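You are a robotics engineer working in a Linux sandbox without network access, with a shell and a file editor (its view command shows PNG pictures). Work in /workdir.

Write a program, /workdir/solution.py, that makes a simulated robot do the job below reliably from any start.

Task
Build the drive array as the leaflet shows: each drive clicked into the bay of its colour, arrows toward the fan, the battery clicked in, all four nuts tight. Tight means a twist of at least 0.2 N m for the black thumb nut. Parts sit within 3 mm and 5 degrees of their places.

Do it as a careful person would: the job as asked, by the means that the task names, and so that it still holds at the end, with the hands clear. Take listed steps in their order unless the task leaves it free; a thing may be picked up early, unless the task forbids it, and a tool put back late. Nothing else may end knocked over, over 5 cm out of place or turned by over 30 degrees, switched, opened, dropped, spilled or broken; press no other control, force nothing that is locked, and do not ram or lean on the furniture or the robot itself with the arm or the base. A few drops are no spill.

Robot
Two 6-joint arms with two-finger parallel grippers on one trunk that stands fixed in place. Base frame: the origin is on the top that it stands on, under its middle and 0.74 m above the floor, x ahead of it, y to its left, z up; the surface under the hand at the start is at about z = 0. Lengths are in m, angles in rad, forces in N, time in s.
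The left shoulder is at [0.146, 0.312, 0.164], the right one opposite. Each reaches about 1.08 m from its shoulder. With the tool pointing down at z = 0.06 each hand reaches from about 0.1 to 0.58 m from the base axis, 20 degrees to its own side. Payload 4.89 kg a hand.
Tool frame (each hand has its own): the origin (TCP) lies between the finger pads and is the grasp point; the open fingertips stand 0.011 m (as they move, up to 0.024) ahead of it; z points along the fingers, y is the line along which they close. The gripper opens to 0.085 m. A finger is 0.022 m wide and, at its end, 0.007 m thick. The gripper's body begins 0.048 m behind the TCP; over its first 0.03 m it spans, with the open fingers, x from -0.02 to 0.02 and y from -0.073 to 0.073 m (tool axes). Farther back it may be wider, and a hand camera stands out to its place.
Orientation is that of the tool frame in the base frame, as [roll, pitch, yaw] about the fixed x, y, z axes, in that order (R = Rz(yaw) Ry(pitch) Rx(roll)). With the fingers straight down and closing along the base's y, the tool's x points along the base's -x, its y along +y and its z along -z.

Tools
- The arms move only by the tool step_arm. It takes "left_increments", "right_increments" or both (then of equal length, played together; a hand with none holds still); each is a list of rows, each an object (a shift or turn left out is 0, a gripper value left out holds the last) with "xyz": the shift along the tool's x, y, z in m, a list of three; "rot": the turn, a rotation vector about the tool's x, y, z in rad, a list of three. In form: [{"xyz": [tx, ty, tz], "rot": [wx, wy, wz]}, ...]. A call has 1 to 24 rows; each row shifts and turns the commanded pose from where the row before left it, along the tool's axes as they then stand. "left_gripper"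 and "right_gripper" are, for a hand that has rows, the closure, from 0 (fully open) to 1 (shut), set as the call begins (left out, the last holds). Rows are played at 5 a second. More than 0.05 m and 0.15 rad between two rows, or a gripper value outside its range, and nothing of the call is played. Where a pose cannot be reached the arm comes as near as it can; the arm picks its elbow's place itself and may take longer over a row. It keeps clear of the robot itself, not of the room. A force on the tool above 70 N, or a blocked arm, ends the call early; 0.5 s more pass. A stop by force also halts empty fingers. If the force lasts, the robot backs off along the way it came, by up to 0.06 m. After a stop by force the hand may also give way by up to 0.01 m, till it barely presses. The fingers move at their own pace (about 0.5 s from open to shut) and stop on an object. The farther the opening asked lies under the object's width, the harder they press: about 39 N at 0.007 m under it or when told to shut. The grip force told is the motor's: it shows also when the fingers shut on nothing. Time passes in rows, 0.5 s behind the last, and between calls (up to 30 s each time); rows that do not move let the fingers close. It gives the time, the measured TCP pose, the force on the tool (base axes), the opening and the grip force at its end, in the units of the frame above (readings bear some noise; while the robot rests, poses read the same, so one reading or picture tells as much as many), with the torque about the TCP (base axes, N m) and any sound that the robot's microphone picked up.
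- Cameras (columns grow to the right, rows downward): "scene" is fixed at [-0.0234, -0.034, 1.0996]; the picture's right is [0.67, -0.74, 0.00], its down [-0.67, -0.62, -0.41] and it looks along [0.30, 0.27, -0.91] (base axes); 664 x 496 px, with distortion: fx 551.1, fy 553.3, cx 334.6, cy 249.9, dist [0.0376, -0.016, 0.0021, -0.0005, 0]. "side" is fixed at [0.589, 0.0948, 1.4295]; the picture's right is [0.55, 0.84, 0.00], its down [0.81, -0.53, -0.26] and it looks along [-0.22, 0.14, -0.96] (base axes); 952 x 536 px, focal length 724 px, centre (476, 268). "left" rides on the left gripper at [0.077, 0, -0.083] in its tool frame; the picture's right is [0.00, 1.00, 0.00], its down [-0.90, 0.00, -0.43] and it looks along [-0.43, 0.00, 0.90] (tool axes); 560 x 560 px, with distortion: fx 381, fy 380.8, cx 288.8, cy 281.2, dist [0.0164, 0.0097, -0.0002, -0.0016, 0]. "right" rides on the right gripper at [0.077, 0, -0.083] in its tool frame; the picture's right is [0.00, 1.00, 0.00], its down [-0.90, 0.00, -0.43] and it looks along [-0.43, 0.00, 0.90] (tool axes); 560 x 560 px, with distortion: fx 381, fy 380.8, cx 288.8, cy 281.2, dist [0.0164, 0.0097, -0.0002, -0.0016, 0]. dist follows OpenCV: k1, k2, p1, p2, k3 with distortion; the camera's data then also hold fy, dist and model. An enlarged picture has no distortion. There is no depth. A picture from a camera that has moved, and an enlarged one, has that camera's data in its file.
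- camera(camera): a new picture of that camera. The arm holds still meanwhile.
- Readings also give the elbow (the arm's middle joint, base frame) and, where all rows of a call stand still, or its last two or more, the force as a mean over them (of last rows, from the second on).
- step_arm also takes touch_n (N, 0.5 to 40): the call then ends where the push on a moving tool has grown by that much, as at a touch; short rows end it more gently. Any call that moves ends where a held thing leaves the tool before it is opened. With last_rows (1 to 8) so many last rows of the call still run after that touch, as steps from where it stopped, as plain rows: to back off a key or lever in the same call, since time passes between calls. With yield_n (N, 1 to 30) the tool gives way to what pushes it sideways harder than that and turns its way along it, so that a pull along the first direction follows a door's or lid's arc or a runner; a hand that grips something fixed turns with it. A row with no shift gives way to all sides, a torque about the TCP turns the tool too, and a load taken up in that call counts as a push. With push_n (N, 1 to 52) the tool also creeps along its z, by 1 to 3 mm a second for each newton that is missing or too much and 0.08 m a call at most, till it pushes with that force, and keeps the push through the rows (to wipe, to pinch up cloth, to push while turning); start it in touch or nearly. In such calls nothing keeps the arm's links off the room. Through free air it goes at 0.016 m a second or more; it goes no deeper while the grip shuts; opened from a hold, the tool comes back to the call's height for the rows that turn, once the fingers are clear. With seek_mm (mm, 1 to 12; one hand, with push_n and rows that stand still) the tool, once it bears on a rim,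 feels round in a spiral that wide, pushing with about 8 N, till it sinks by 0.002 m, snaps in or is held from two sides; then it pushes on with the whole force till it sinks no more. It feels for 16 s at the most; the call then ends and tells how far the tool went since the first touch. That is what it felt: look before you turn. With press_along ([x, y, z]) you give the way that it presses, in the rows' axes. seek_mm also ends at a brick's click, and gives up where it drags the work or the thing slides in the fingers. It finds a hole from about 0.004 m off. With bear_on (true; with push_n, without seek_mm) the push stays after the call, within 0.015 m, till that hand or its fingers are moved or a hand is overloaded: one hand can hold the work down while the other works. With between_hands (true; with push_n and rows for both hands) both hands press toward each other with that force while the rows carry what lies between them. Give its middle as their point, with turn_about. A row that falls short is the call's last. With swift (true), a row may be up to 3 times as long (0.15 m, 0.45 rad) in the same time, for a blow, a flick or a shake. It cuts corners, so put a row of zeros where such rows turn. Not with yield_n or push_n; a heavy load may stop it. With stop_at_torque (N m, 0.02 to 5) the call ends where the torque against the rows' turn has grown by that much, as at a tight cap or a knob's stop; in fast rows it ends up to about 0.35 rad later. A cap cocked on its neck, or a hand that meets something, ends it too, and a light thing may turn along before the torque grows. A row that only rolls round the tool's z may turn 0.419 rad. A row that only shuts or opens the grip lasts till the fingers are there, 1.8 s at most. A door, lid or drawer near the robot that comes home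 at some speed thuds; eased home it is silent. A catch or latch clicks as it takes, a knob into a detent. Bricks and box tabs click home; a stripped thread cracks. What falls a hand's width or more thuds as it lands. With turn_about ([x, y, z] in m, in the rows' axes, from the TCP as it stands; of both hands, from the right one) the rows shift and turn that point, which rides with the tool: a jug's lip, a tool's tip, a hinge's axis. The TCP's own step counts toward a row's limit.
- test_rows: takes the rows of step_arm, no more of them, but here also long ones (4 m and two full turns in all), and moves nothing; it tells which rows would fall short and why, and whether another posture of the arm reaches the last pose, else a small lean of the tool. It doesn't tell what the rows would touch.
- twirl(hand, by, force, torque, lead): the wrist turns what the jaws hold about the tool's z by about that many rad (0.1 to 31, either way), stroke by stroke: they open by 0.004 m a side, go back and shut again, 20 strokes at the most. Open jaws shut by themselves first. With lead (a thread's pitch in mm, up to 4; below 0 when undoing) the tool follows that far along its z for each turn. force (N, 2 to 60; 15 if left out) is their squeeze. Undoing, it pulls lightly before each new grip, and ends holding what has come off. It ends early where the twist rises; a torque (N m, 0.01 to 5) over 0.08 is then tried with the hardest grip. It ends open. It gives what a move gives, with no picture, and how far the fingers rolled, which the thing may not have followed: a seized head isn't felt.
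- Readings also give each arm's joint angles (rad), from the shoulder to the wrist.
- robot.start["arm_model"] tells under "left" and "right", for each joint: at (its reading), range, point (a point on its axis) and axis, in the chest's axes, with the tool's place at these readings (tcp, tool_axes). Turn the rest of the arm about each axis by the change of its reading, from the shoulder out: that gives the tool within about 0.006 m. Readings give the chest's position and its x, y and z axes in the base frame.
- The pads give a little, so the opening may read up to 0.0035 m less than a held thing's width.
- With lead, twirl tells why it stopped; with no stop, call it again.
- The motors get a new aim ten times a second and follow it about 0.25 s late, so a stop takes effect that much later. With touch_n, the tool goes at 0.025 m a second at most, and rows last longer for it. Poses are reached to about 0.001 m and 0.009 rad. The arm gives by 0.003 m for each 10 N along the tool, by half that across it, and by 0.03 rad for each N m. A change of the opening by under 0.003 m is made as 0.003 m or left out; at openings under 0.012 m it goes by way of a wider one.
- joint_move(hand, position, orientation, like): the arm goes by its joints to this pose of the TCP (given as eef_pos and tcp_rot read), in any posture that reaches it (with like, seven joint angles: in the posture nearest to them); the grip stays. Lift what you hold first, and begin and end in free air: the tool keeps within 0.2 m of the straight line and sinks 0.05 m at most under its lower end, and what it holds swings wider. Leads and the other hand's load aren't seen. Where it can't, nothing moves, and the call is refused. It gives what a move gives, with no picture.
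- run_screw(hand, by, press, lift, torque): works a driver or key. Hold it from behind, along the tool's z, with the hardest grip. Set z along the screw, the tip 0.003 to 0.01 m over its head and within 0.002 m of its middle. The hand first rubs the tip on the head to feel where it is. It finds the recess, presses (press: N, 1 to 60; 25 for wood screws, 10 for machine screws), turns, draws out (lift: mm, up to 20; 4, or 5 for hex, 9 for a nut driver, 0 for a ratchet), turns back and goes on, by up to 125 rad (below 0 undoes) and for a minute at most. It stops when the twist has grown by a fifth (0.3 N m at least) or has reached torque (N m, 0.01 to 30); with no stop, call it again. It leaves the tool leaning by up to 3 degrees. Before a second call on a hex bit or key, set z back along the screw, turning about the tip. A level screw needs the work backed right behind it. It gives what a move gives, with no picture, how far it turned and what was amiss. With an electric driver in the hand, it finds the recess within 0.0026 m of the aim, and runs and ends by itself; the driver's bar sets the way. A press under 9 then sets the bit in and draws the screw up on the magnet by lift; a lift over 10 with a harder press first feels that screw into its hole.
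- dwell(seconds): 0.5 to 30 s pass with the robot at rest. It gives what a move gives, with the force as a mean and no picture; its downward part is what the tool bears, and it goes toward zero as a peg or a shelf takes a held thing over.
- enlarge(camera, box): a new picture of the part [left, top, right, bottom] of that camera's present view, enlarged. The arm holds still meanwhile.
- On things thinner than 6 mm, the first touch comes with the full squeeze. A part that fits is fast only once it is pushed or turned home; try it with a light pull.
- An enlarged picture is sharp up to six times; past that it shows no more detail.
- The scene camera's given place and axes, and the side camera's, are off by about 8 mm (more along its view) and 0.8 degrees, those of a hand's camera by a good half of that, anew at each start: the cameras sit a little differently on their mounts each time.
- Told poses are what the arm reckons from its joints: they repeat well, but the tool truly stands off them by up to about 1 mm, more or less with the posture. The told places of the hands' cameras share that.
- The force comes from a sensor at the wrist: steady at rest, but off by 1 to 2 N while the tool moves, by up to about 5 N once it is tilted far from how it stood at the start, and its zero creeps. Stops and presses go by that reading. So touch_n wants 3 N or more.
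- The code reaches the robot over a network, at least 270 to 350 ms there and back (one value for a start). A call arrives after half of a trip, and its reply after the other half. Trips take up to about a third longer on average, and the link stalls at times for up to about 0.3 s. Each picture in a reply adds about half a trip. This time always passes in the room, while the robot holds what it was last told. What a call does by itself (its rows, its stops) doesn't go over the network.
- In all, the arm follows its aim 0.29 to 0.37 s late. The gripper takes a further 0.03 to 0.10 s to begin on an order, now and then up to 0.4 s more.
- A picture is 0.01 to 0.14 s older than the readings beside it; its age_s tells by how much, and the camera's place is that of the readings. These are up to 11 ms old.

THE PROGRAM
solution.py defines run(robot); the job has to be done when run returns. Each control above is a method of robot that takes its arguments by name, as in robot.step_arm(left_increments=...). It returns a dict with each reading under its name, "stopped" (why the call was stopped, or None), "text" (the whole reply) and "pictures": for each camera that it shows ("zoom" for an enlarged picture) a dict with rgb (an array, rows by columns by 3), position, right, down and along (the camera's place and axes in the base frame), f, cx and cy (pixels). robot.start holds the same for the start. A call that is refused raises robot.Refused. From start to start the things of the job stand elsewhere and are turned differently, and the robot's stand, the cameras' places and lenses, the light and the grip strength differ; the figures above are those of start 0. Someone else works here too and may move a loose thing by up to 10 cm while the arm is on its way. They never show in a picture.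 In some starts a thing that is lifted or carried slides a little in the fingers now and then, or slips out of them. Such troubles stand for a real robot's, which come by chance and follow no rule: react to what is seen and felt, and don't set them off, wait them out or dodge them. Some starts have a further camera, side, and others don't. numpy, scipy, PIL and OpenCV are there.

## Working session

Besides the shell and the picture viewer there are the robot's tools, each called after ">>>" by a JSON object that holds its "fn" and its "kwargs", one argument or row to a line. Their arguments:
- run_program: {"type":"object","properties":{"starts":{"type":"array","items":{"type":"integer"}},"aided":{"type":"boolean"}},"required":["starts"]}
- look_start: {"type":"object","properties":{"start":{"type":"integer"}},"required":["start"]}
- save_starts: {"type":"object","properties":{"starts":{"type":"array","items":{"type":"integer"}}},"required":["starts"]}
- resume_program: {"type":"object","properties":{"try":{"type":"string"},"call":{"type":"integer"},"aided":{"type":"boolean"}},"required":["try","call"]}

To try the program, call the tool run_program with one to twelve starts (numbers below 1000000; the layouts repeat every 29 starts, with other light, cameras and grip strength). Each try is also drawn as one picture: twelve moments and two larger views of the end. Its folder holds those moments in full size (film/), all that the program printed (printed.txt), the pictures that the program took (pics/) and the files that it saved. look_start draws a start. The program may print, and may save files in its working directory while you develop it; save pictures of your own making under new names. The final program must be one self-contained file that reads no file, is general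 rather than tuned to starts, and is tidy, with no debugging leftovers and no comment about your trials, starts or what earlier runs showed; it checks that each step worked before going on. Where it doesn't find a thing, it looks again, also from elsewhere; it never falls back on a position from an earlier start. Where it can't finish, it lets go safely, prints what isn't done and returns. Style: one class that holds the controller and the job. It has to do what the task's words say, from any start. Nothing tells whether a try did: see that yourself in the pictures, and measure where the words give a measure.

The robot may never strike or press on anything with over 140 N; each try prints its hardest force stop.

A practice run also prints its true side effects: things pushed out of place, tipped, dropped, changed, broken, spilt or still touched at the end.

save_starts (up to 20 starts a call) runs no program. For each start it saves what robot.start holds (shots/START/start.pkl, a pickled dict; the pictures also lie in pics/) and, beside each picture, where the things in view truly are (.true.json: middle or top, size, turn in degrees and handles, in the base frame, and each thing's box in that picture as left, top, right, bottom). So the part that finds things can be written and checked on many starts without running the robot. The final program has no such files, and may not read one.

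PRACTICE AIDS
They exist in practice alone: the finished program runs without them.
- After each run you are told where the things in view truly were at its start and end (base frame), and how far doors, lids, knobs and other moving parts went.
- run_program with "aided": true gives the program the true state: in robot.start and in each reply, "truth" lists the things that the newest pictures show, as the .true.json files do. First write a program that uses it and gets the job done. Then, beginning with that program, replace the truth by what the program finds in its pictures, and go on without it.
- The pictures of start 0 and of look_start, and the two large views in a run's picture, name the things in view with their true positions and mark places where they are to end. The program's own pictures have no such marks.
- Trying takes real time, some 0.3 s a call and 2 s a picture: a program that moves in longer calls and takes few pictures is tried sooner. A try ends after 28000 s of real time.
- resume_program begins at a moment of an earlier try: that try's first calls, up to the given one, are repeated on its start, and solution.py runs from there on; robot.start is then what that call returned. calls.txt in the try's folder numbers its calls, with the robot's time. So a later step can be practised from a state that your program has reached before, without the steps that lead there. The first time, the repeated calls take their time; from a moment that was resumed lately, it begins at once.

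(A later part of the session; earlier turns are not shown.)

```bash
cd /workdir; cat src/c_motion.py
```

```text
class DriveArrayJob:
    """The controller for both arms, and the job that they do. A step that goes wrong raises RuntimeError and is tried anew."""

    def __init__(self, robot):
        self.robot = robot
        self.now = robot.start
        chest = np.array(self.now['chest position'])
        self.arms = {hand: read_arm(self.now['arm_model'][hand], chest) for hand in HANDS}
        self.aim = {hand: snapped(self.tool(hand)) for hand in HANDS}
        self.lens = {hand: self.now['pictures'][hand] for hand in HANDS}
        self.mount = {hand: inverse(self.tool(hand)) @ told_pose(self.lens[hand]) for hand in HANDS}
        self.correction = {hand: np.eye(4) for hand in HANDS}
        self.hand = HANDS[0]
        self.bench = None  # the frame on the table under the chassis, as it first stood
        self.chassis = None
        self.unseen = 0.2  # below this height there may be things that have not been looked at
        self.parts = []
        self.decoys = []  # sightings that a close look did not bear out
        self.shunned = []  # tool poses at which a grip came to nothing
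        self.trail = []  # where the working hand has set out from
        self.held = None
        self.heard = ''

    # ------------------------------------------------------------ moving

    def tool(self, hand=None):
        hand = hand or self.hand
        return pose(self.now[hand + '_eef_pos'], Rotation.from_euler('xyz', self.now[hand + '_tcp_rot']).as_rotvec())

    def opening(self):
        return self.now[self.hand + '_finger_gap']

    def note(self, reply):
        """Takes in a move's reply, and raises if the held part has left the fingers."""
        self.now = reply
        self.heard += ' '.join(text for text in reply['text'].split('\n') if text.startswith('heard'))
        if self.held:
            self.held.pose = self.tool() @ self.held.in_hand
            if self.opening() < self.held.grip.width - 0.004:
                self.held.support, self.held, self.aim[self.hand] = 0, None, self.tool()
                raise RuntimeError('it slipped out of the fingers')

    def follow(self, poses, gap=None, rest=2, **options):
        """Plays the poses and then some still rows. False if a touch or the arm's limits ended it early."""
        hand = self.hand
        poses = list(poses) or [self.aim[hand]]
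        poses += [poses[-1]] * rest
        if gap is not None:
            options[hand + '_gripper'] = float(np.clip(1 - gap / OPEN, 0, 1))
        for first in range(0, len(poses), 24):
            start, chunk = self.aim[hand], poses[first:first + 24]
            reply = self.robot.step_arm(**{hand + '_increments': rows_along(start, chunk)}, **options)
            self.aim[hand] = chunk[-1]
            self.note(reply)
            if 'as much as was asked' in self.now['text']:
                way = unit(chunk[-1][:3, 3] - start[:3, 3])
                self.aim[hand] = shifted(chunk[-1], way * dot(way, self.tool()[:3, 3] - chunk[-1][:3, 3]))
                return False
            if self.now['stopped'] or 'out of reach' in self.now['text']:
                self.play([{}, {}])
                return False
        return True

    def play(self, rows, **options):
        """Plays rows whose end the robot decides, and goes on from there."""
        self.note(self.robot.step_arm(**{self.hand + '_increments': rows}, **options))
        self.aim[self.hand] = self.tool()

    def glide(self, goal, stride=0.045, **options):
        return self.follow(line(self.aim[self.hand], goal, stride), **options)

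    def rise(self, height, **options):
        return self.glide(raised(self.aim[self.hand], height), **options)

    def settle(self, goal, point=(0, 0, 0)):
        """Brings a point of the tool to where it would be at the goal, as exactly as the arm can be aimed."""
        for _ in range(3):
            lag = inverse(self.aim[self.hand]) @ self.tool()
            wanted, aims = goal @ inverse(lag), []
            for roll, pitch in itertools.product(np.radians([0, -0.5, 0.5]), repeat=2):
                turned = snapped(wanted @ pose(rotvec=(roll, pitch, 0)))
                aims.append(snapped(shifted(turned, apply(goal, point) - apply(turned @ lag, point))))
            errors = [np.hypot(np.linalg.norm((apply(T, point) - apply(goal, point)) * (1, 1, 0.3)), 0.02 * apart(T, goal)[1])
                      for T in [aim @ lag for aim in aims] + [self.tool()]]
            if errors[-1] < min(errors[:-1]) + 0.00015:
                return
            if not self.glide(aims[np.argmin(errors[:-1])], stride=0.02):
                raise RuntimeError('the hand cannot get to its place')

    def fixtures(self):
        """The boxes of the drive rack, the fan holder and the chassis' body."""
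        stands = slab((-0.037, 0.062), (0.159, 0.321), 0.022), slab((0.097, 0.2), (-0.275, -0.17), 0.023)
        return [(self.bench @ T, size) for T, size in stands] + [(self.chassis @ pose((0, 0, -CHASSIS[2] / 2)), CHASSIS)]

    def floors(self):
        """The boxes of the table, the kit's board and the board next to it."""
        boards = slab((-0.072, 0.217), (-0.34, 0.34), BOARD_TOP), slab((-0.072, 0.217), (-1.1, -0.367), BOARD_TOP)
        return [(pose((0.3, 0, -0.1)), (2, 3, 0.2))] + [(self.bench @ T, size) for T, size in boards]

    def standing(self, without=None):
        """The boxes of all that stands on the floors: camera pole, other work, wall, leaflet, pegs, posts and parts."""
        boxes = [slab((-0.12, 0.05), (-0.045, 0.045), 0.075), slab((-0.26, -0.08), (-0.04, 0.04), 1.2), (pose((-0.12, 0.01, 0.87)), (0.14,) * 3)]
        if self.bench is None:
            return boxes
        room = [slab((-0.072, 0.217), (-1.1, -0.56), 0.06), slab((0.25, 0.46), (-0.95, -0.05), 0.03), slab((0.44, 0.64), (-1.5, 1.5), 1.5),
                (pose((0.36, 0.19, 0.11), (0, 0.54, 0)), (0.08, 0.45, 0.31))]
        room += [(pose((x, y, 0)), (0.006, 0.006, 0.06)) for x in (-0.0325, 0.0325) for y in (-0.19, -0.245)]
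        boxes += [(self.bench @ T, size) for T, size in room] + self.fixtures()
        boxes += [(self.chassis @ pose((x, y, POST_TOP / 2)), (0.006, 0.006, POST_TOP)) for x, y in POSTS]
        return boxes + boxes_of([part for part in self.parts if part is not without and part.support > 0.55])

    def obstacles(self, without=None):
        return self.standing(without) + (self.floors() if self.bench is not None else [])

    def parked(self, hand):
        """The posture in which an arm is folded back out of the other's way."""
        return np.array([-0.9 if hand == 'left' else 0.9, -0.3, 0.65, 0, np.pi / 2, 0])

    def clearance(self, hand, poses, gap, boxes, load=None):
        """For each tool pose, by how much the arm clears the boxes and the robot, beyond the margins it needs."""
        arm, other = self.arms[hand], HANDS[hand == HANDS[0]]
        q = posture_for(arm, np.array(poses))
        spare = np.full(len(q), -1.0)
        with np.errstate(invalid='ignore'):
            inside = np.all((q > arm.low) & (q < arm.high), axis=1)
        if not inside.any():
            return spare
        T, capsules = skeleton(arm, q[inside])
        balls = hand_balls(gap)
        gripper, radii = apply(T, balls[:, :3]), balls[:, 3]
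        links, link_radii = capsule_balls(capsules[1:])
        wrist, wrist_radii = capsule_balls(capsules[3:])
        resting = posture_for(self.arms[other], self.aim[other]) if hand == self.hand else self.parked(other)
        idle, neighbour = skeleton(self.arms[other], resting)
        neighbour.append((apply(idle, [(0.02, 0, -0.12)])[0], apply(idle, [(0, 0, -0.03)])[0], 0.1))
        body = neighbour + capsules[:2]
        gaps = [box_gaps(gripper, boxes) - radii - np.where(radii > 0.01, 0.005, 0.001), box_gaps(links, boxes) - link_radii - 0.005,
                capsule_gaps(gripper, body) - radii - 0.012, capsule_gaps(wrist, body) - wrist_radii - 0.012,
                capsule_gaps(links, neighbour) - link_radii - 0.012, gripper[..., 2] - radii - self.unseen]
        if load is not None:
            load = apply(T, load)
            gaps += [box_gaps(load, boxes) - 0.009, capsule_gaps(load, body) - 0.005]
        spare[inside] = np.concatenate(gaps, axis=1).min(1)
        return spare

    def route(self, hand, start, goal, gap, boxes, load=None):
        """Poses that lead up from the start, over and down to the goal; None if there is no clear way."""
        arm, ends = self.arms[hand], []
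        for T in (start, goal):
            column = column_over(arm, T)
            bare = self.clearance(hand, column, gap, boxes)
            reached = np.minimum.accumulate(bare) >= (min(0, bare[0]) - 0.003 if T is start else -0.002)
            loaded = self.clearance(hand, column, gap, boxes, load)
            if T is start:
                hemmed = np.clip(loaded[reached].max(), -0.02, 0)
            ends.append([column[:k + 1] for k in np.flatnonzero(reached & (loaded >= (hemmed if T is start else 0)))])
        pairs = sorted(itertools.product(*ends), key=lambda pair: pair[0][-1][2, 3] + pair[1][-1][2, 3])
        for margin, (up, down) in itertools.product((0.012, 0), pairs):
            qa, qb = posture_for(arm, np.array([up[-1], down[-1]]))
            over = sweep(arm, qa, qb)
            close = skeleton(arm, np.linspace(qa, qb, 3 * len(over) + 2))[0]
            gone, left = (np.minimum(1, np.linalg.norm(close[:, :3, 3] - T[:3, 3], axis=1) / 0.08) for T in (up[-1], down[-1]))
            if np.all(self.clearance(hand, close, gap, boxes, load) >= margin * np.minimum(gone, left) + hemmed * (1 - gone) - 1e-4):
                return through(up) + up[-1:] + over + down[-1:] + through(down[::-1])
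        return None

    def reachable(self, poses):
        """Asks the robot whether it would follow these poses from where it is."""
        picked = [poses[k] for k in np.unique(np.linspace(len(poses) - 1, 0, 24).round().astype(int))]
        reply = self.robot.test_rows(**{self.hand + '_increments': rows_along(self.aim[self.hand], picked)})
        return 'fall short' not in reply['text']

    def travel(self, goal, gap=None):
        """Takes the hand, with what it holds, to a pose by a clear way. False if there is none."""
        load = load_points(self.held.kind, self.held.in_hand) if self.held else None
        poses = self.route(self.hand, self.aim[self.hand], snapped(goal), gap or self.opening(), self.obstacles(self.held), load)
        if poses is None or not self.reachable(poses):
            return False
        self.trail.append(self.aim[self.hand])
        return self.follow(poses, gap)

    def withdraw(self):
        """Raises the hand from where it starts and draws it back from the wall."""
        x, _, z = self.aim[self.hand][:3, 3]
        self.rise(0.42 - z, rest=0)
        self.glide(shifted(self.aim[self.hand], (min(0, 0.48 - x), 0, 0.06)), rest=0)

    def use(self, hand):
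        """Makes this the working hand, with the other arm folded back, if need be by the way that it came."""
        if hand != self.hand:
            folded = skeleton(self.arms[self.hand], self.parked(self.hand))[0][0]
            if not (self.travel(folded) or any(self.travel(T) and self.travel(folded) for T in self.trail[:-6:-1])):
                raise RuntimeError(f'the {self.hand} arm finds no way to fold back')
            self.hand, self.trail = hand, []

    def change_hands(self):
        self.use(HANDS[self.hand == HANDS[0]])

    # ------------------------------------------------------------ choosing how to take a part, and where to

    def seats(self, kind):
        """The free poses, in the chassis frame, that count as a part's place, and how deep it goes in there."""
        height, sleeve = SIZES[kind][2], SIZES['sleeve'][2]
        if kind in BAYS:
            return [pose((0, BAYS[kind], height / 2 - BAY_DEPTH)) @ spin(yaw) for yaw in (0, np.pi)[:1 if kind in DRIVES else 2]], BAY_DEPTH
        if kind == 'plate':
            return [pose((0, 0, sleeve + height / 2)) @ spin(yaw) for yaw in (0, np.pi)], POST_TOP - sleeve
        floor = 0 if kind == 'sleeve' else sleeve + SIZES['plate'][2]
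        taken = [tuple(part.seat[:2, 3]) for part in self.parts if part.kind == kind and part.seat is not None]
        return [pose((*post, floor + height / 2)) @ spin(yaw) for post in POSTS if post not in taken
                for yaw in np.arange(8) * np.pi / 4], POST_TOP - floor

    def resting_places(self, part, stances):
        """Poses in which a part may be set down on a free, flat spot."""
        spots = [(x, y, 0) for x in (-0.13, -0.17) for y in np.arange(-0.28, 0.1, 0.04)]
        spots = apply(self.bench, spots + [(0.15, y, BOARD_TOP) for y in np.arange(-0.12, 0.29, 0.04)])
        doubts = boxes_of(other for other in self.parts + self.decoys if other is not part and other.kind == 'nut')
        room = box_gaps(spots + 0.01 * UP, self.standing(part) + doubts + [(pose(arm.base), (0.4, 0.4, 1)) for arm in self.arms.values()])
        best = distinct([(min(free, 0.07) - 0.02 * np.linalg.norm(spot - part.pose[:3, 3]), pose(spot))
                         for free, spot in zip(room, spots) if free > max(SIZES[part.kind][:2]) / 2 + 0.012], 0.07)
        return [raised(spot, np.abs(stance[2, :3] @ SIZES[part.kind]) / 2 + 0.002) @ spin(yaw) @ stance
                for _, spot in best[:4] for stance in stances for yaw in np.arange(8) * np.pi / 4]

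    def can_turn(self, part, T):
        """Whether a hand could take a part that lay at T in a grip that is good for a quarter turn toward upright."""
        grips = turning_grips(part.kind, T, (-45, 45) if T[2, 2] > -0.5 else (-150, 150))
        takes = T @ np.array([grip.pose for grip in grips])
        return any(self.clearance(hand, [*takes, *backed(takes, 0.05)], grips[0].gap, self.obstacles(part)).reshape(2, -1).min(0).max() > 0
                   for hand in HANDS)

    def ways(self, part, grips, goals, depth):
        """Yields ways to take the part to one of the goals, clear by the robot's model, the simplest first."""
        boxes, sources, ways = self.obstacles(part), np.array(alike(part.kind, part.pose)), []
        for hand, grip in itertools.product(HANDS, grips if goals else []):
            takes, puts = sources @ grip.pose, np.array(goals) @ grip.pose
            if takes[:, 2, 2].min() > -0.4 or puts[:, 2, 2].min() > -0.4:
                continue
            spare = self.clearance(hand, [*takes, *backed(takes, 0.02), *backed(takes, self.hover(part))], grip.gap, boxes).reshape(3, -1).min(0)
            if spare.max() < 0:
                continue
            spare = np.minimum(spare, self.clearance(hand, takes, grip.width, boxes))
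            room = self.clearance(hand, [*puts, *raised(puts, depth + 0.02)], min(grip.width + 0.007, OPEN), boxes).reshape(2, -1).min(0)
            costs = []
            for poses, free in ((takes, spare), (puts, room)):
                elbow, roll = posture_for(self.arms[hand], poses).T[[2, 5]]
                costs.append((np.where(free < 0, np.inf, 0.5 * np.arccos(-poses[:, 2, 2].clip(-1, 1)) + 0.03 * np.abs(roll) +
                                       20 * np.maximum(0, 0.008 - free) + 2 * np.maximum(0, 0.75 - elbow)), roll))
            again = [sum(np.less(apart(take, old), (0.0025, 0.1)).all() for old in self.shunned) for take in takes]
            cost = (costs[0][0] + again)[:, None] + costs[1][0] + 0.05 * np.abs(costs[0][1][:, None] - costs[1][1])
            for i, k in zip(*np.unravel_index(np.argsort(cost, axis=None)[:3], cost.shape)):
                if np.isfinite(cost[i, k]):
                    ways.append(Record(cost=cost[i, k] + grip.cost + 0.3 * (hand != self.hand), hand=hand, grip=grip, source=sources[i], goal=k))
        unlike = {}
        for way in sorted(ways, key=lambda way: way.cost):
            unlike.setdefault((way.hand, way.goal, *np.round(5 * (way.source @ way.grip.pose)[:3, :3].ravel())), way)
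        for way in list(unlike.values())[:30]:
            take, put = way.source @ way.grip.pose, goals[way.goal] @ way.grip.pose
            carry = self.route(way.hand, raised(take, LIFT), raised(put, depth + 0.02), way.grip.width, boxes,
                               load_points(part.kind, inverse(way.grip.pose)))
            if carry is not None:
                way.path = [take, *carry, put]
                yield way

    def hover(self, part):
        """How far from its grip the hand stops for a last look at a part."""
        return 0.19 if part.kind == 'plate' else 0.05

    def choose(self, part, grips, goals, depth):
        """The simplest way that the robot itself also finds in reach, with that way's hand made ready; None if there is none."""
        for way in itertools.islice(self.ways(part, grips, goals, depth), 12):
            self.use(way.hand)
            approach = self.route(way.hand, self.aim[way.hand], backed(way.path[0], self.hover(part)), way.grip.gap, self.obstacles())
            if approach is not None and self.reachable(approach + way.path[:1]) and self.reachable(approach[::3] + way.path):
                return way
        return None
```

```bash
cd /workdir; cat src/d_look.py
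```

```text
    # ------------------------------------------------------------ looking

    def viewpoint(self, point, distance, yaw, tilt):
        """The tool pose from which the camera sees a point, clear of the fingers; tilt 0 looks straight down."""
        mount = self.mount[self.hand]
        turned = spin(yaw) @ DOWN @ lean(np.arcsin(-mount[0, 2]) - tilt)
        return shifted(turned, point - apply(turned @ mount, unit(np.array([0, -0.15, 1])) * distance))

    def facing(self, point):
        return np.arctan2(*(point - self.arms[self.hand].base)[1::-1])

    def go_and_see(self, viewpoints):
        """Takes the camera to the first of the viewpoints that it can get to."""
        spare = self.clearance(self.hand, viewpoints, OPEN, self.obstacles())
        return any(self.travel(viewpoints[k], OPEN) for k in np.flatnonzero(spare > 0.004)[:6])

    def photo(self, points=None):
        """A view from the working hand's camera, enlarged round the points if any are given."""
        hand, lens = self.hand, self.lens[self.hand]
        extent = np.array(lens['rgb'].shape[1::-1])
        middle, half = extent / 2, extent.min() / 2
        if points is not None:
            seen = apply(inverse(self.tool() @ self.mount[hand] @ self.correction[hand]), points)
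            pixels = np.clip(lens['f'] * seen[:, :2] / np.maximum(seen[:, 2:], 0.01) + (lens['cx'], lens['cy']), 0, extent)
            half = np.clip(np.ptp(pixels, axis=0).max() / 2, half / 5, half)
            middle = np.clip((pixels.min(0) + pixels.max(0)) / 2, half, extent - half)
        picture = self.robot.enlarge(camera=hand, box=[int(side) for side in (*(middle - half), *(middle + half))])['pictures']['zoom']
        tool, balls = told_pose(picture) @ inverse(self.mount[hand]), hand_balls(self.opening())[3:]
        covers = [np.c_[apply(tool, balls[:, :3]), balls[:, 3]]]
        for side, arm in self.arms.items():
            centres, radii = capsule_balls(skeleton(arm, posture_for(arm, self.aim[side]))[1][:2])
            covers.append(np.c_[centres[0], radii * 0.8])
        view = make_view(picture, self.correction[hand], np.concatenate(covers))
        view.tool = tool
        return view

    def surroundings(self, part, margin):
        return np.concatenate([box_points(T, np.add(size, 2 * margin)) for T, size in part_boxes(part.kind, part.pose)])

    def solids(self, without=None):
        """What may hide a part from the camera."""
        known = boxes_of(part for part in self.parts if part is not without and part.sure)
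        return [box_solid(*box) for box in self.fixtures() + known]

    def find_chassis(self):
        """Looks along the table for the chassis' colour labels."""
        for distance, y in itertools.product((0.42, 0.5), (0.2, 0.05, 0.35, -0.1, -0.25)):
            point = np.array([0.26, y, DECK])
            if self.go_and_see([self.viewpoint(point, distance, self.facing(point), tilt) for tilt in (0.15, 0.35)]):
                if found := find_labels(self.photo()):
                    self.chassis, self.bench = found[0], raised(found[0], -DECK)
                    return
        raise RuntimeError('the chassis is not to be seen')

    def calibrate(self):
        """Finds how the camera truly sits on the hand, from views with the labels in different parts of the picture."""
        labels = apply(self.chassis, [(x, y, 0) for x in (-0.07, 0.07) for y in (-0.045, 0.095)])
        stations = [(-1.5, 0.3, 0.3, 0), (-0.8, 0.15, 0.34, 0.11), (0, 0.55, 0.3, 0), (0, 0.15, 0.34, -0.11),
                    (0.8, 0.3, 0.38, 0.12), (1.5, 0.1, 0.28, 0), (1.2, 0.15, 0.34, -0.11)]
        views = []
        for extra in (0, 0.05):
            for turn, tilt, distance, aside in stations:
                yaw = self.facing(labels.mean(0)) + turn + 6 * extra
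                point = labels.mean(0) + apply(spin(yaw), (0, aside, 0))
                if self.go_and_see([self.viewpoint(point, distance + extra + back, yaw, t) for back in (0, 0.06) for t in (tilt, 0.45, 0.1)]):
                    views.append(self.photo(labels))
            fit = fit_mount(views)
            if fit and fit[2] < 0.0005:
                self.correction[self.hand], self.chassis, self.bench = fit[0], levelled(fit[1], DECK), levelled(fit[1], 0)
                return
        raise RuntimeError(f'the {self.hand} camera gets no good views of the chassis')

    def track_chassis(self, view):
        """Brings the chassis' pose up to date from a view; it is not fixed to the board."""
        solids = [box_solid(*box) for box in boxes_of(self.parts)]
        give = (0.002, 0.002, 0.0007, 0.003, 0.003, 0.01)
        score, T = best_fit([view], SHAPES['chassis'], [self.chassis], give, solids, 0.002)
        if score < 0.55:
            starts = [self.chassis @ pose((x, y, 0)) for x, y in itertools.product((-0.005, 0, 0.005), repeat=2)]
            score, T = best_fit([view], SHAPES['chassis'], starts, give, solids, 0.004)
        if score > 0.5:
            self.move_chassis(T)

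    def move_chassis(self, T):
        self.chassis = levelled(T, DECK)
        for part in self.parts:
            if part.seat is not None and part is not self.held:
                part.pose = self.chassis @ part.seat

    def survey(self):
        """Views of the whole table."""
        views = []
        for x, y in [(0.13, y) for y in (0.27, 0.09, -0.09, -0.27, -0.42)] + [(-0.1, y) for y in (-0.42, -0.27, -0.09, 0.09, 0.27)]:
            point = apply(self.bench, (x, y, 0))
            if self.go_and_see([self.viewpoint(point, 0.45, self.facing(point) + turn, tilt) for tilt in (0.1, 0.3, 0.5, 0.7, -0.15)
                                for turn in (0, 1.57, -1.57, 2.6)]):
                views.append(self.photo())
        return views, np.array([self.bench[:2, 3] - (0.36, 0.55), self.bench[:2, 3] + (0.33, 0.43)])

    def views_round(self, point, distance, frame):
        """Views of a point from three sides, enlarged round the frame's points; the other hand helps out where it has to."""
        views = []
        for _ in HANDS:
            side = np.copysign(1, posture_for(self.arms[self.hand], self.aim[self.hand])[5])
            for turn in side * np.array([-1.6, 0, 1.6, 2.6, -2.6]):
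                if len(views) < 3 and self.go_and_see([self.viewpoint(point, distance + back, self.facing(point) + turn + extra, tilt)
                                                       for back in (0, 0.07, 0.14) for tilt in (0.5, 0.25, 0.7) for extra in (0, 0.5, -0.5)]):
                    views.append(self.photo(frame))
            if len(views) >= 2:
                break
            self.change_hands()
        return views

    def is_new(self, kind, T):
        """Whether a sighting is clear of the chassis, the parts already known and the decoys."""
        known = self.fixtures()[-1:] + boxes_of(self.parts) + [(decoy.pose, (0.02,) * 3) for decoy in self.decoys if decoy.kind == kind]
        return box_gaps(np.array([(*T[:2, 3], max(T[2, 3], BOARD_TOP))]), known)[0] > 0.004

    def sightings(self, views, area, kind, wanted, solids):
        """Loose parts of a kind that the views show, as (support, pose), the likeliest first."""
        if kind == 'nut':
            found = nut_guesses(views, area, (0, BOARD_TOP), 12)
            for plate in (part for part in self.parts if part.kind == 'plate' and part.seat is not None):
                above = nut_guesses(views, area, (plate.pose[2, 3] + 0.0015,), 8)
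                found = [(score, T) for score, T in found if np.any(np.abs(apply(inverse(plate.pose), T[:3, 3])[:2]) > (0.07, 0.14))]
                found += [(score, T) for score, T in above if np.all(np.abs(apply(inverse(plate.pose), T[:3, 3])[:2]) < (0.065, 0.135))]
            found = [(score - 0.25 * (apply(inverse(self.bench), T[:3, 3])[1] < -0.38), T) for score, T in found if score > 0.3]
            return [(score, T) for score, T in distinct(found, 0.015) if self.is_new(kind, T)][:wanted + 3]
        for anyhow in (False, True):
            found = [(score, T) for score, T in find_parts(views, area, kind, solids, anyhow) if score > 0.45 and self.is_new(kind, T)][:wanted]
            if len(found) == wanted and all(score > 0.57 for score, _ in found):
                break
        return found

    def scan(self, views, area, kinds):
        """Enters the loose parts of these kinds that the views show, in place of those that were thought to be in the area."""
        for kind in kinds:
            self.parts = [part for part in self.parts if part.kind != kind or part.seat is not None or
                          not np.all((part.pose[:2, 3] > area[0]) & (part.pose[:2, 3] < area[1]))]
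            wanted = sum(STEPS, ()).count(kind) - sum(part.kind == kind and part.sure for part in self.parts)
            for score, T in self.sightings(views, area, kind, max(wanted, 1), self.solids()) if views else []:
                self.parts.append(Record(kind=kind, pose=T, seat=None, support=score, sure=kind != 'nut' and score > 0.57 and slant(T) < 0.06))

    def inspect(self, part):
        """Looks closely at a part that may lie any way up. False if it is not there."""
        centre, nut = part.pose[:3, 3], part.kind == 'nut'
        views = self.views_round(centre, 0.2 if nut else 0.3, self.surroundings(part, 0.02))
        if not views:
            return False
        solids = self.solids(part)
        if nut:
            score, T = fit_nut(views, part.pose, solids)
        else:
            give = (0.005, 0.005, 0.005, 0.1, 0.1, 0.1)
            found = [best_fit(views, SHAPES[part.kind], [part.pose], give, solids, 0.004)]
            if found[0][0] < 0.75:
                found += find_parts(views, square(centre, 0.09), part.kind, solids, True)
            score, T = max(found, key=lambda fit: fit[0])
        part.support, part.sure = score, score > (0.68 if nut else 0.6)
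        if part.sure:
            part.pose = right_way(views, part.kind, T, solids)
        return part.sure

    def forget(self, part):
        self.parts = [other for other in self.parts if other is not part]

    def look_again(self, part):
        """Looks for a part round the place where it was last known to be."""
        centre = part.pose[:3, 3] * (1, 1, 0)
        self.forget(part)
        self.scan(self.views_round(centre, 0.4, None), square(centre, 0.16 if part.kind == 'nut' else 0.25), [part.kind])

    def find(self, kind):
        """A loose part of this kind whose pose is known; searches ever more widely for one."""
        for search in range(4):
            if search > 1:
                self.change_hands()
                self.decoys = self.decoys if search == 2 else []
            if search:
                self.scan(*self.survey(), [kind])
            for part in sorted((part for part in self.parts if part.kind == kind and part.seat is None), key=lambda part: part.support < 0.62):
                if part.sure or self.inspect(part):
                    return part
                self.forget(part)
                self.decoys.append(part)
        return None
```

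```bash
cd /workdir; cat src/e_job.py src/f_run.py
```

```text
    # ------------------------------------------------------------ handling a part

    def take(self, part, way):
        """Checks from above that the part is still there, and grips it."""
        part.pose, grip = way.source, way.grip
        if not self.travel(backed(part.pose @ grip.pose, self.hover(part)), grip.gap):
            self.shunned.append(part.pose @ grip.pose)
            raise RuntimeError('the hand cannot get over it')
        views, solids = [self.photo(self.surroundings(part, 0.012))], self.solids(part)
        starts = [part.pose @ pose(shift) for shift in ((0, 0, 0), (0.002, 0.002, 0), (-0.002, -0.002, 0), (0.002, -0.002, 0), (-0.002, 0.002, 0))]
        score, T = best_fit(views, SHAPES[part.kind], starts, (0.002, 0.002, 0.001, 0.015, 0.015, 0.05), solids, 0.003)
        if score < 0.55 or (part.kind in DRIVES and T[2, 2] > 0.9 and support(views, SHAPES[part.kind], T @ spin(np.pi), solids) > score):
            part.support = 0
            raise RuntimeError('it is not where it was')
        part.pose, take = T, T @ grip.pose
        self.settle(backed(take, 0.035), (0, 0, 0.02))
        goal = shifted(self.aim[self.hand], take[:3, 3] - backed(take, 0.035)[:3, 3])
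        if not self.glide(goal, stride=0.005, touch_n=5, rest=1):
            self.shunned.append(take)
            if apart(self.tool(), take)[0] > 0.003:
                raise RuntimeError('the fingers met something on their way down')
            self.rise(0.002)
        self.follow([], 0, rest=4)
        if abs(self.opening() - grip.width) > 0.0025:
            self.follow([], grip.gap, rest=3)
            raise RuntimeError('the fingers did not get hold of it')
        nominal = inverse(grip.pose)
        part.in_hand = shifted(nominal, ((inverse(self.tool()) @ T)[:3, 3] - nominal[:3, 3]) * (1, 0, 1))
        part.grip, part.source, self.held, self.heard = grip, T, part, ''

    def lift(self):
        if not self.rise(LIFT, stride=0.007, touch_n=15, rest=0):
            self.release()
            raise RuntimeError('it is stuck')

    def measure(self, points):
        """Finds how the held part sits in the fingers, where it may have slid; returns the view."""
        part = self.held
        view = self.photo(np.r_[self.surroundings(part, 0.012), points])
        expected = view.tool @ part.in_hand
        closing = np.abs(expected[:3, :3].T @ view.tool[:3, 1])
        give = np.r_[0.0007 * closing + (0.0007 if part.kind == 'plate' else 0.002) * (1 - closing), 0.008 + 0.03 * closing]
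        form, solids = SHAPES[part.kind], self.solids(part)
        score, T = best_fit([view], form, [raised(expected, -slide) for slide in np.arange(-1, 6) * 0.0025], give, solids, 0.002)
        if score < 0.62:
            chance = np.random.default_rng(0)
            starts = [view.tool @ pose(chance.normal(0, 0.003, 3) * (1, 0, 1) + (0, 0, 0.015)) @ lean(chance.normal(0, 0.12)) @
                      pose((0, 0, -0.015)) @ inverse(view.tool) @ raised(expected, -0.004) for _ in range(40)]
            score, T = best_fit([view], form, [T] + starts, 3 * give, solids, 0.003)
        if score > 0.45:
            part.in_hand, part.pose = inverse(view.tool) @ T, T
        return view

    def foot_height(self, part, goal):
        """How high the held part is over its goal."""
        return (self.tool() @ part.in_hand)[2, 3] - goal[2, 3]

    def release(self):
        gap, self.held = min(self.held.grip.width + 0.007, OPEN), None
        self.follow([], gap, rest=3)

    def set_down(self, goals):
        """Sets the held part down at the first of the goals that the hand can get to, or else where it came from."""
        part = self.held
        goals = [*goals, part.source]
        puts = np.array(goals) @ inverse(part.in_hand)
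        room = self.clearance(self.hand, raised(puts, 0.002), min(part.grip.width + 0.007, OPEN), self.obstacles(part))
        for k in [*np.flatnonzero(room[:-1] > -0.002)[:8], -1]:
            if self.travel(raised(puts[k], LIFT)):
                self.measure(np.empty((0, 3)))
                self.glide(raised(goals[k] @ inverse(part.in_hand), 0.012), stride=0.02)
                break
        self.rise(-self.foot_height(part, goals[k]) - 0.008, stride=0.003, touch_n=3.5)
        self.release()
        part.sure = False
        self.glide(backed(self.aim[self.hand], 0.05), stride=0.02)

    def turn_up(self, part):
        """Sets a part that cannot be taken straight to its place down on a free spot: upright, or else with room to turn it."""
        for stances in ([np.eye(4)], lying(part.kind), [lean(np.pi)]):
            goals = [goal for goal in self.resting_places(part, stances) if goal[2, 2] > 0.9 or self.can_turn(part, goal)]
            if way := self.choose(part, turning_grips(part.kind, part.pose), goals, 0.015):
                self.take(part, way)
                self.lift()
                self.set_down([goals[way.goal], *goals])
                return
        raise RuntimeError('no grip on it is in reach')

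    def target(self, part, seat, view):
        """Where the part belongs, going by a view from above that place."""
        if part.kind in BAYS or part.kind == 'sleeve':
            self.track_chassis(view)
        if part.kind in ROUND:
            top = self.chassis @ pose((*seat[:2, 3], POST_TOP))
            for span in (1, 5):
                starts = [top @ pose((x, y, 0)) for x, y in itertools.product(np.arange(-span, span + 1) * 0.0015, repeat=2)]
                score, T = best_fit([view], SHAPES['post'], starts, (0.002, 0.002, 0.0003, 0.003, 0.003, 0.01), self.solids(), 0.001)
                if score > 0.55:
                    self.move_chassis(shifted(self.chassis, (T - top)[:3, 3]))
                if score > 0.55 or part.kind == 'sleeve':
                    break
            else:
                raise RuntimeError('its post is not to be seen')
        return self.chassis @ seat

    def feel_in(self):
        """Lets the hand feel for the opening under the part that it has set on a rim."""
        self.play([{}] * 3, push_n=9, seek_mm=3, press_along=(-self.tool()[2, :3]).tolist())

    def rock(self):
        """Wiggles the held plate under a light push, so that no corner stays caught on a post's shoulder."""
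        moves = ('rot', (0, 0, 0.009)), ('xyz', (0, 0.001, 0)), ('xyz', (0.001, 0, 0))
        for reach in (1, 2):
            self.play([{key: [times * reach * value for value in move]} for key, move in moves for times in (1, 0, -2, 0, 1, 0, 0)], push_n=5)

    def enter(self, part, seat, depth):
        """Lines the held part up with its bay or post and lowers it till it is surely in."""
        kind, foot = part.kind, pose((0, 0, -SIZES[part.kind][2] / 2))
        rim = depth - (0.002 if kind == 'nut' else 0.0035)
        for attempt in range(5):
            over = raised(self.chassis @ seat @ inverse(part.in_hand), depth + (0.04 if kind in ROUND else 0.02))
            if not (self.glide(over) if attempt else self.travel(over)):
                raise RuntimeError('the hand cannot get to its place')
            mouth = raised(self.chassis @ seat @ foot, depth)
            view = self.measure(box_points(mouth, (0.03, 0.03, 0.02) if kind == 'nut' else (0.13, 0.11, 0.01)))
            if kind == 'nut' and (slant(part.in_hand) > 0.06 or abs(part.in_hand[0, 3]) > 0.0025):
                raise RuntimeError('it sits askew in the fingers')
            goal = self.target(part, seat, view)
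            self.settle(raised(goal @ inverse(part.in_hand), depth + 0.006), (part.in_hand @ foot)[:3, 3])
            self.rise(-0.015, stride=0.002, touch_n=4)
            if self.foot_height(part, goal) > rim and attempt >= (2 if kind in BAYS else 0 if kind == 'nut' else 1):
                self.feel_in()
                if kind in BAYS and self.foot_height(part, goal) < rim:
                    self.glide(raised(goal @ inverse(part.in_hand), self.foot_height(part, goal) + 0.002))
            if self.foot_height(part, goal) < rim and np.linalg.norm((part.pose - goal)[:2, 3]) < 0.005:
                return
            self.rise(max(depth - self.foot_height(part, goal), 0) + 0.012, rest=0)
        raise RuntimeError('it does not go in')

    def offset(self, part):
        """Looks at a part that has been let go in its place, and tells how it stands off that."""
        frame = self.surroundings(part, 0.045 if part.kind in BAYS or part.kind == 'sleeve' else 0.015)
        views = self.views_round(part.pose[:3, 3], 0.33, frame) if part.kind == 'plate' else [self.photo(frame)]
        if part.kind in BAYS or part.kind == 'sleeve':
            self.track_chassis(views[0])
        home = self.chassis @ part.seat
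        twists = (0, 0.17, 0.35) if part.kind == 'nut' else (0,)
        starts = [raised(home, height) @ spin(twist) for height in (0, 0.003, 0.006, 0.01) for twist in twists]
        give = (0.0015, 0.0015, 0.003, 0.02, 0.02, 0.2 if part.kind == 'nut' else 0.02)
        score, T = best_fit(views, SHAPES[part.kind], starts, give, self.solids(part), 0.002)
        if score < 0.5:
            raise RuntimeError('it is not to be seen in its place')
        part.pose = T
        return inverse(home) @ T

    def press(self, part):
        """Presses a part in its bay home from above with the shut fingers."""
        top = apply(part.pose, (0, 0, SIZES[part.kind][2] / 2))
        self.glide(shifted(self.aim[self.hand], top + 0.03 * UP - apply(self.aim[self.hand], (0, 0, finger_lead(0)))), gap=0, rest=4)
        self.rise(-0.043, stride=0.003, touch_n=32 if part.kind in CLICKING else 12, rest=3)
        self.rise(0.05, gap=part.grip.gap)

    def push_home(self, part):
        """Pushes the entered part down, lets it go, and checks that it has clicked and sits in its place."""
        clicks, goal = part.kind in CLICKING, self.chassis @ part.seat
        for _ in range(4):
            self.rise(-self.foot_height(part, goal) - (0.011 if clicks else 0.002), stride=0.004, touch_n=30 if clicks else 12, rest=3)
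            if self.foot_height(part, goal) < 0.008:
                break
            if part.kind not in BAYS:
                self.feel_in()
        if part.kind == 'plate':
            self.rock()
        self.rise(self.tool()[2, 3] - self.aim[self.hand][2, 3] + 0.0005, rest=1)
        self.release()
        self.rise(0.06)
        for pressed in range(3):
            if is_home(part.kind, self.offset(part)) and (pressed == 2 or not clicks or 'snap' in self.heard):
                return
            if pressed == 2 or part.kind not in BAYS:
                raise RuntimeError('it does not sit in its place')
            self.press(part)

    def tighten(self, part):
        """Runs the entered nut down its post and tightens it."""
        self.held, arm = None, self.arms[self.hand]
        for _ in range(4):
            self.note(self.robot.twirl(hand=self.hand, by=25, lead=PITCH_MM, torque=NUT_TORQUE))
            self.aim[self.hand], tight = self.tool(), 'rose to the torque' in self.now['text']
            roll = posture_for(arm, self.tool())[5]
            self.glide(raised(self.tool(), 0.02) @ spin(np.clip(roll, arm.low[5] + 0.1, arm.high[5] - 0.1) - roll), gap=0.04)
            if is_home('nut', self.offset(part)) and tight:
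                self.rise(0.04)
                return
            upright = pose(part.pose[:3, 3]) @ spin(heading(self.tool() @ DOWN))
            self.settle(upright @ DOWN @ pose((0, 0, 0.004 - finger_lead(0.026))), (0, 0, 0.02))
        raise RuntimeError('it does not get tight')

    def install(self, part):
        """Takes a part to its place and returns True, or sets it down better for the next attempt."""
        seats, depth = self.seats(part.kind)
        begun = [seat for seat in seats if is_entered(part.kind, inverse(self.chassis @ seat) @ part.pose, depth)]
        way = self.choose(part, seating_grips(part.kind), [self.chassis @ seat for seat in begun or seats], depth)
        if way is None:
            self.turn_up(part)
            return False
        seat = (begun or seats)[way.goal]
        if part.kind == 'plate' and not begun and self.travel(raised(self.chassis @ seat @ way.grip.pose, 0.15), OPEN):
            self.track_chassis(self.photo(box_points(self.chassis @ pose((0, 0, 0.05)), (0.15, 0.29, 0.1))))
        self.take(part, way)
        if not begun:
            self.lift()
            self.enter(part, seat, depth)
        elif part.kind == 'plate':
            self.rise(0.005)
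        part.seat = seat
        if part.kind == 'nut':
            self.tighten(part)
        else:
            self.push_home(part)
        part.pose = self.chassis @ seat
        return True

    def recover(self, part):
        """Frees the hand after a mishap and finds out where the part is now."""
        self.forget(part)
        self.parts.append(part)
        part.seat = None
        if self.held:
            with contextlib.suppress(RuntimeError):
                self.rise(0.02)
                self.set_down(self.resting_places(part, [np.eye(4)]))
                return
        self.glide(backed(self.aim[self.hand], 0.04), stride=0.02)
        if not (part.support and self.inspect(part)):
            self.look_again(part)

    # ------------------------------------------------------------ the job

    def prepare(self):
        for self.hand in HANDS:
            self.withdraw()
        self.change_hands()
        self.find_chassis()
        self.unseen = 0.135
        self.calibrate()
        self.scan(*self.survey(), dict.fromkeys(sum(STEPS, ())))
        self.unseen = -1
        self.change_hands()
        self.calibrate()

    def do_step(self, kinds):
        """Installs the parts of one step of the leaflet; one that gives trouble waits till after the others."""
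        waiting = list(kinds)
        for _ in range(3 * len(kinds) + 8):
            part = self.find(waiting[0])
            if part is None:
                raise RuntimeError(f'no loose part is to be found for: {waiting[0]}')
            try:
                if self.install(part):
                    waiting.pop(0)
            except (RuntimeError, self.robot.Refused) as trouble:
                print(f'{part.kind}: {trouble}')
                waiting.append(waiting.pop(0))
                self.recover(part)
            if not waiting:
                return
        raise RuntimeError('too many attempts have failed')

    def work(self):
        try:
            self.prepare()
            for kinds in STEPS:
                self.do_step(kinds)
            print('The drive array is built.')
        except (RuntimeError, self.robot.Refused) as trouble:
            missing = list(sum(STEPS, ()))
            for part in self.parts:
                if part.seat is not None:
                    missing.remove(part.kind)
            print(f'Stopped: {trouble}. Not done: {", ".join(missing)}.')
        if self.held:
            self.set_down([])
        self.rise(0.08)


def run(robot):
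    DriveArrayJob(robot).work()
```

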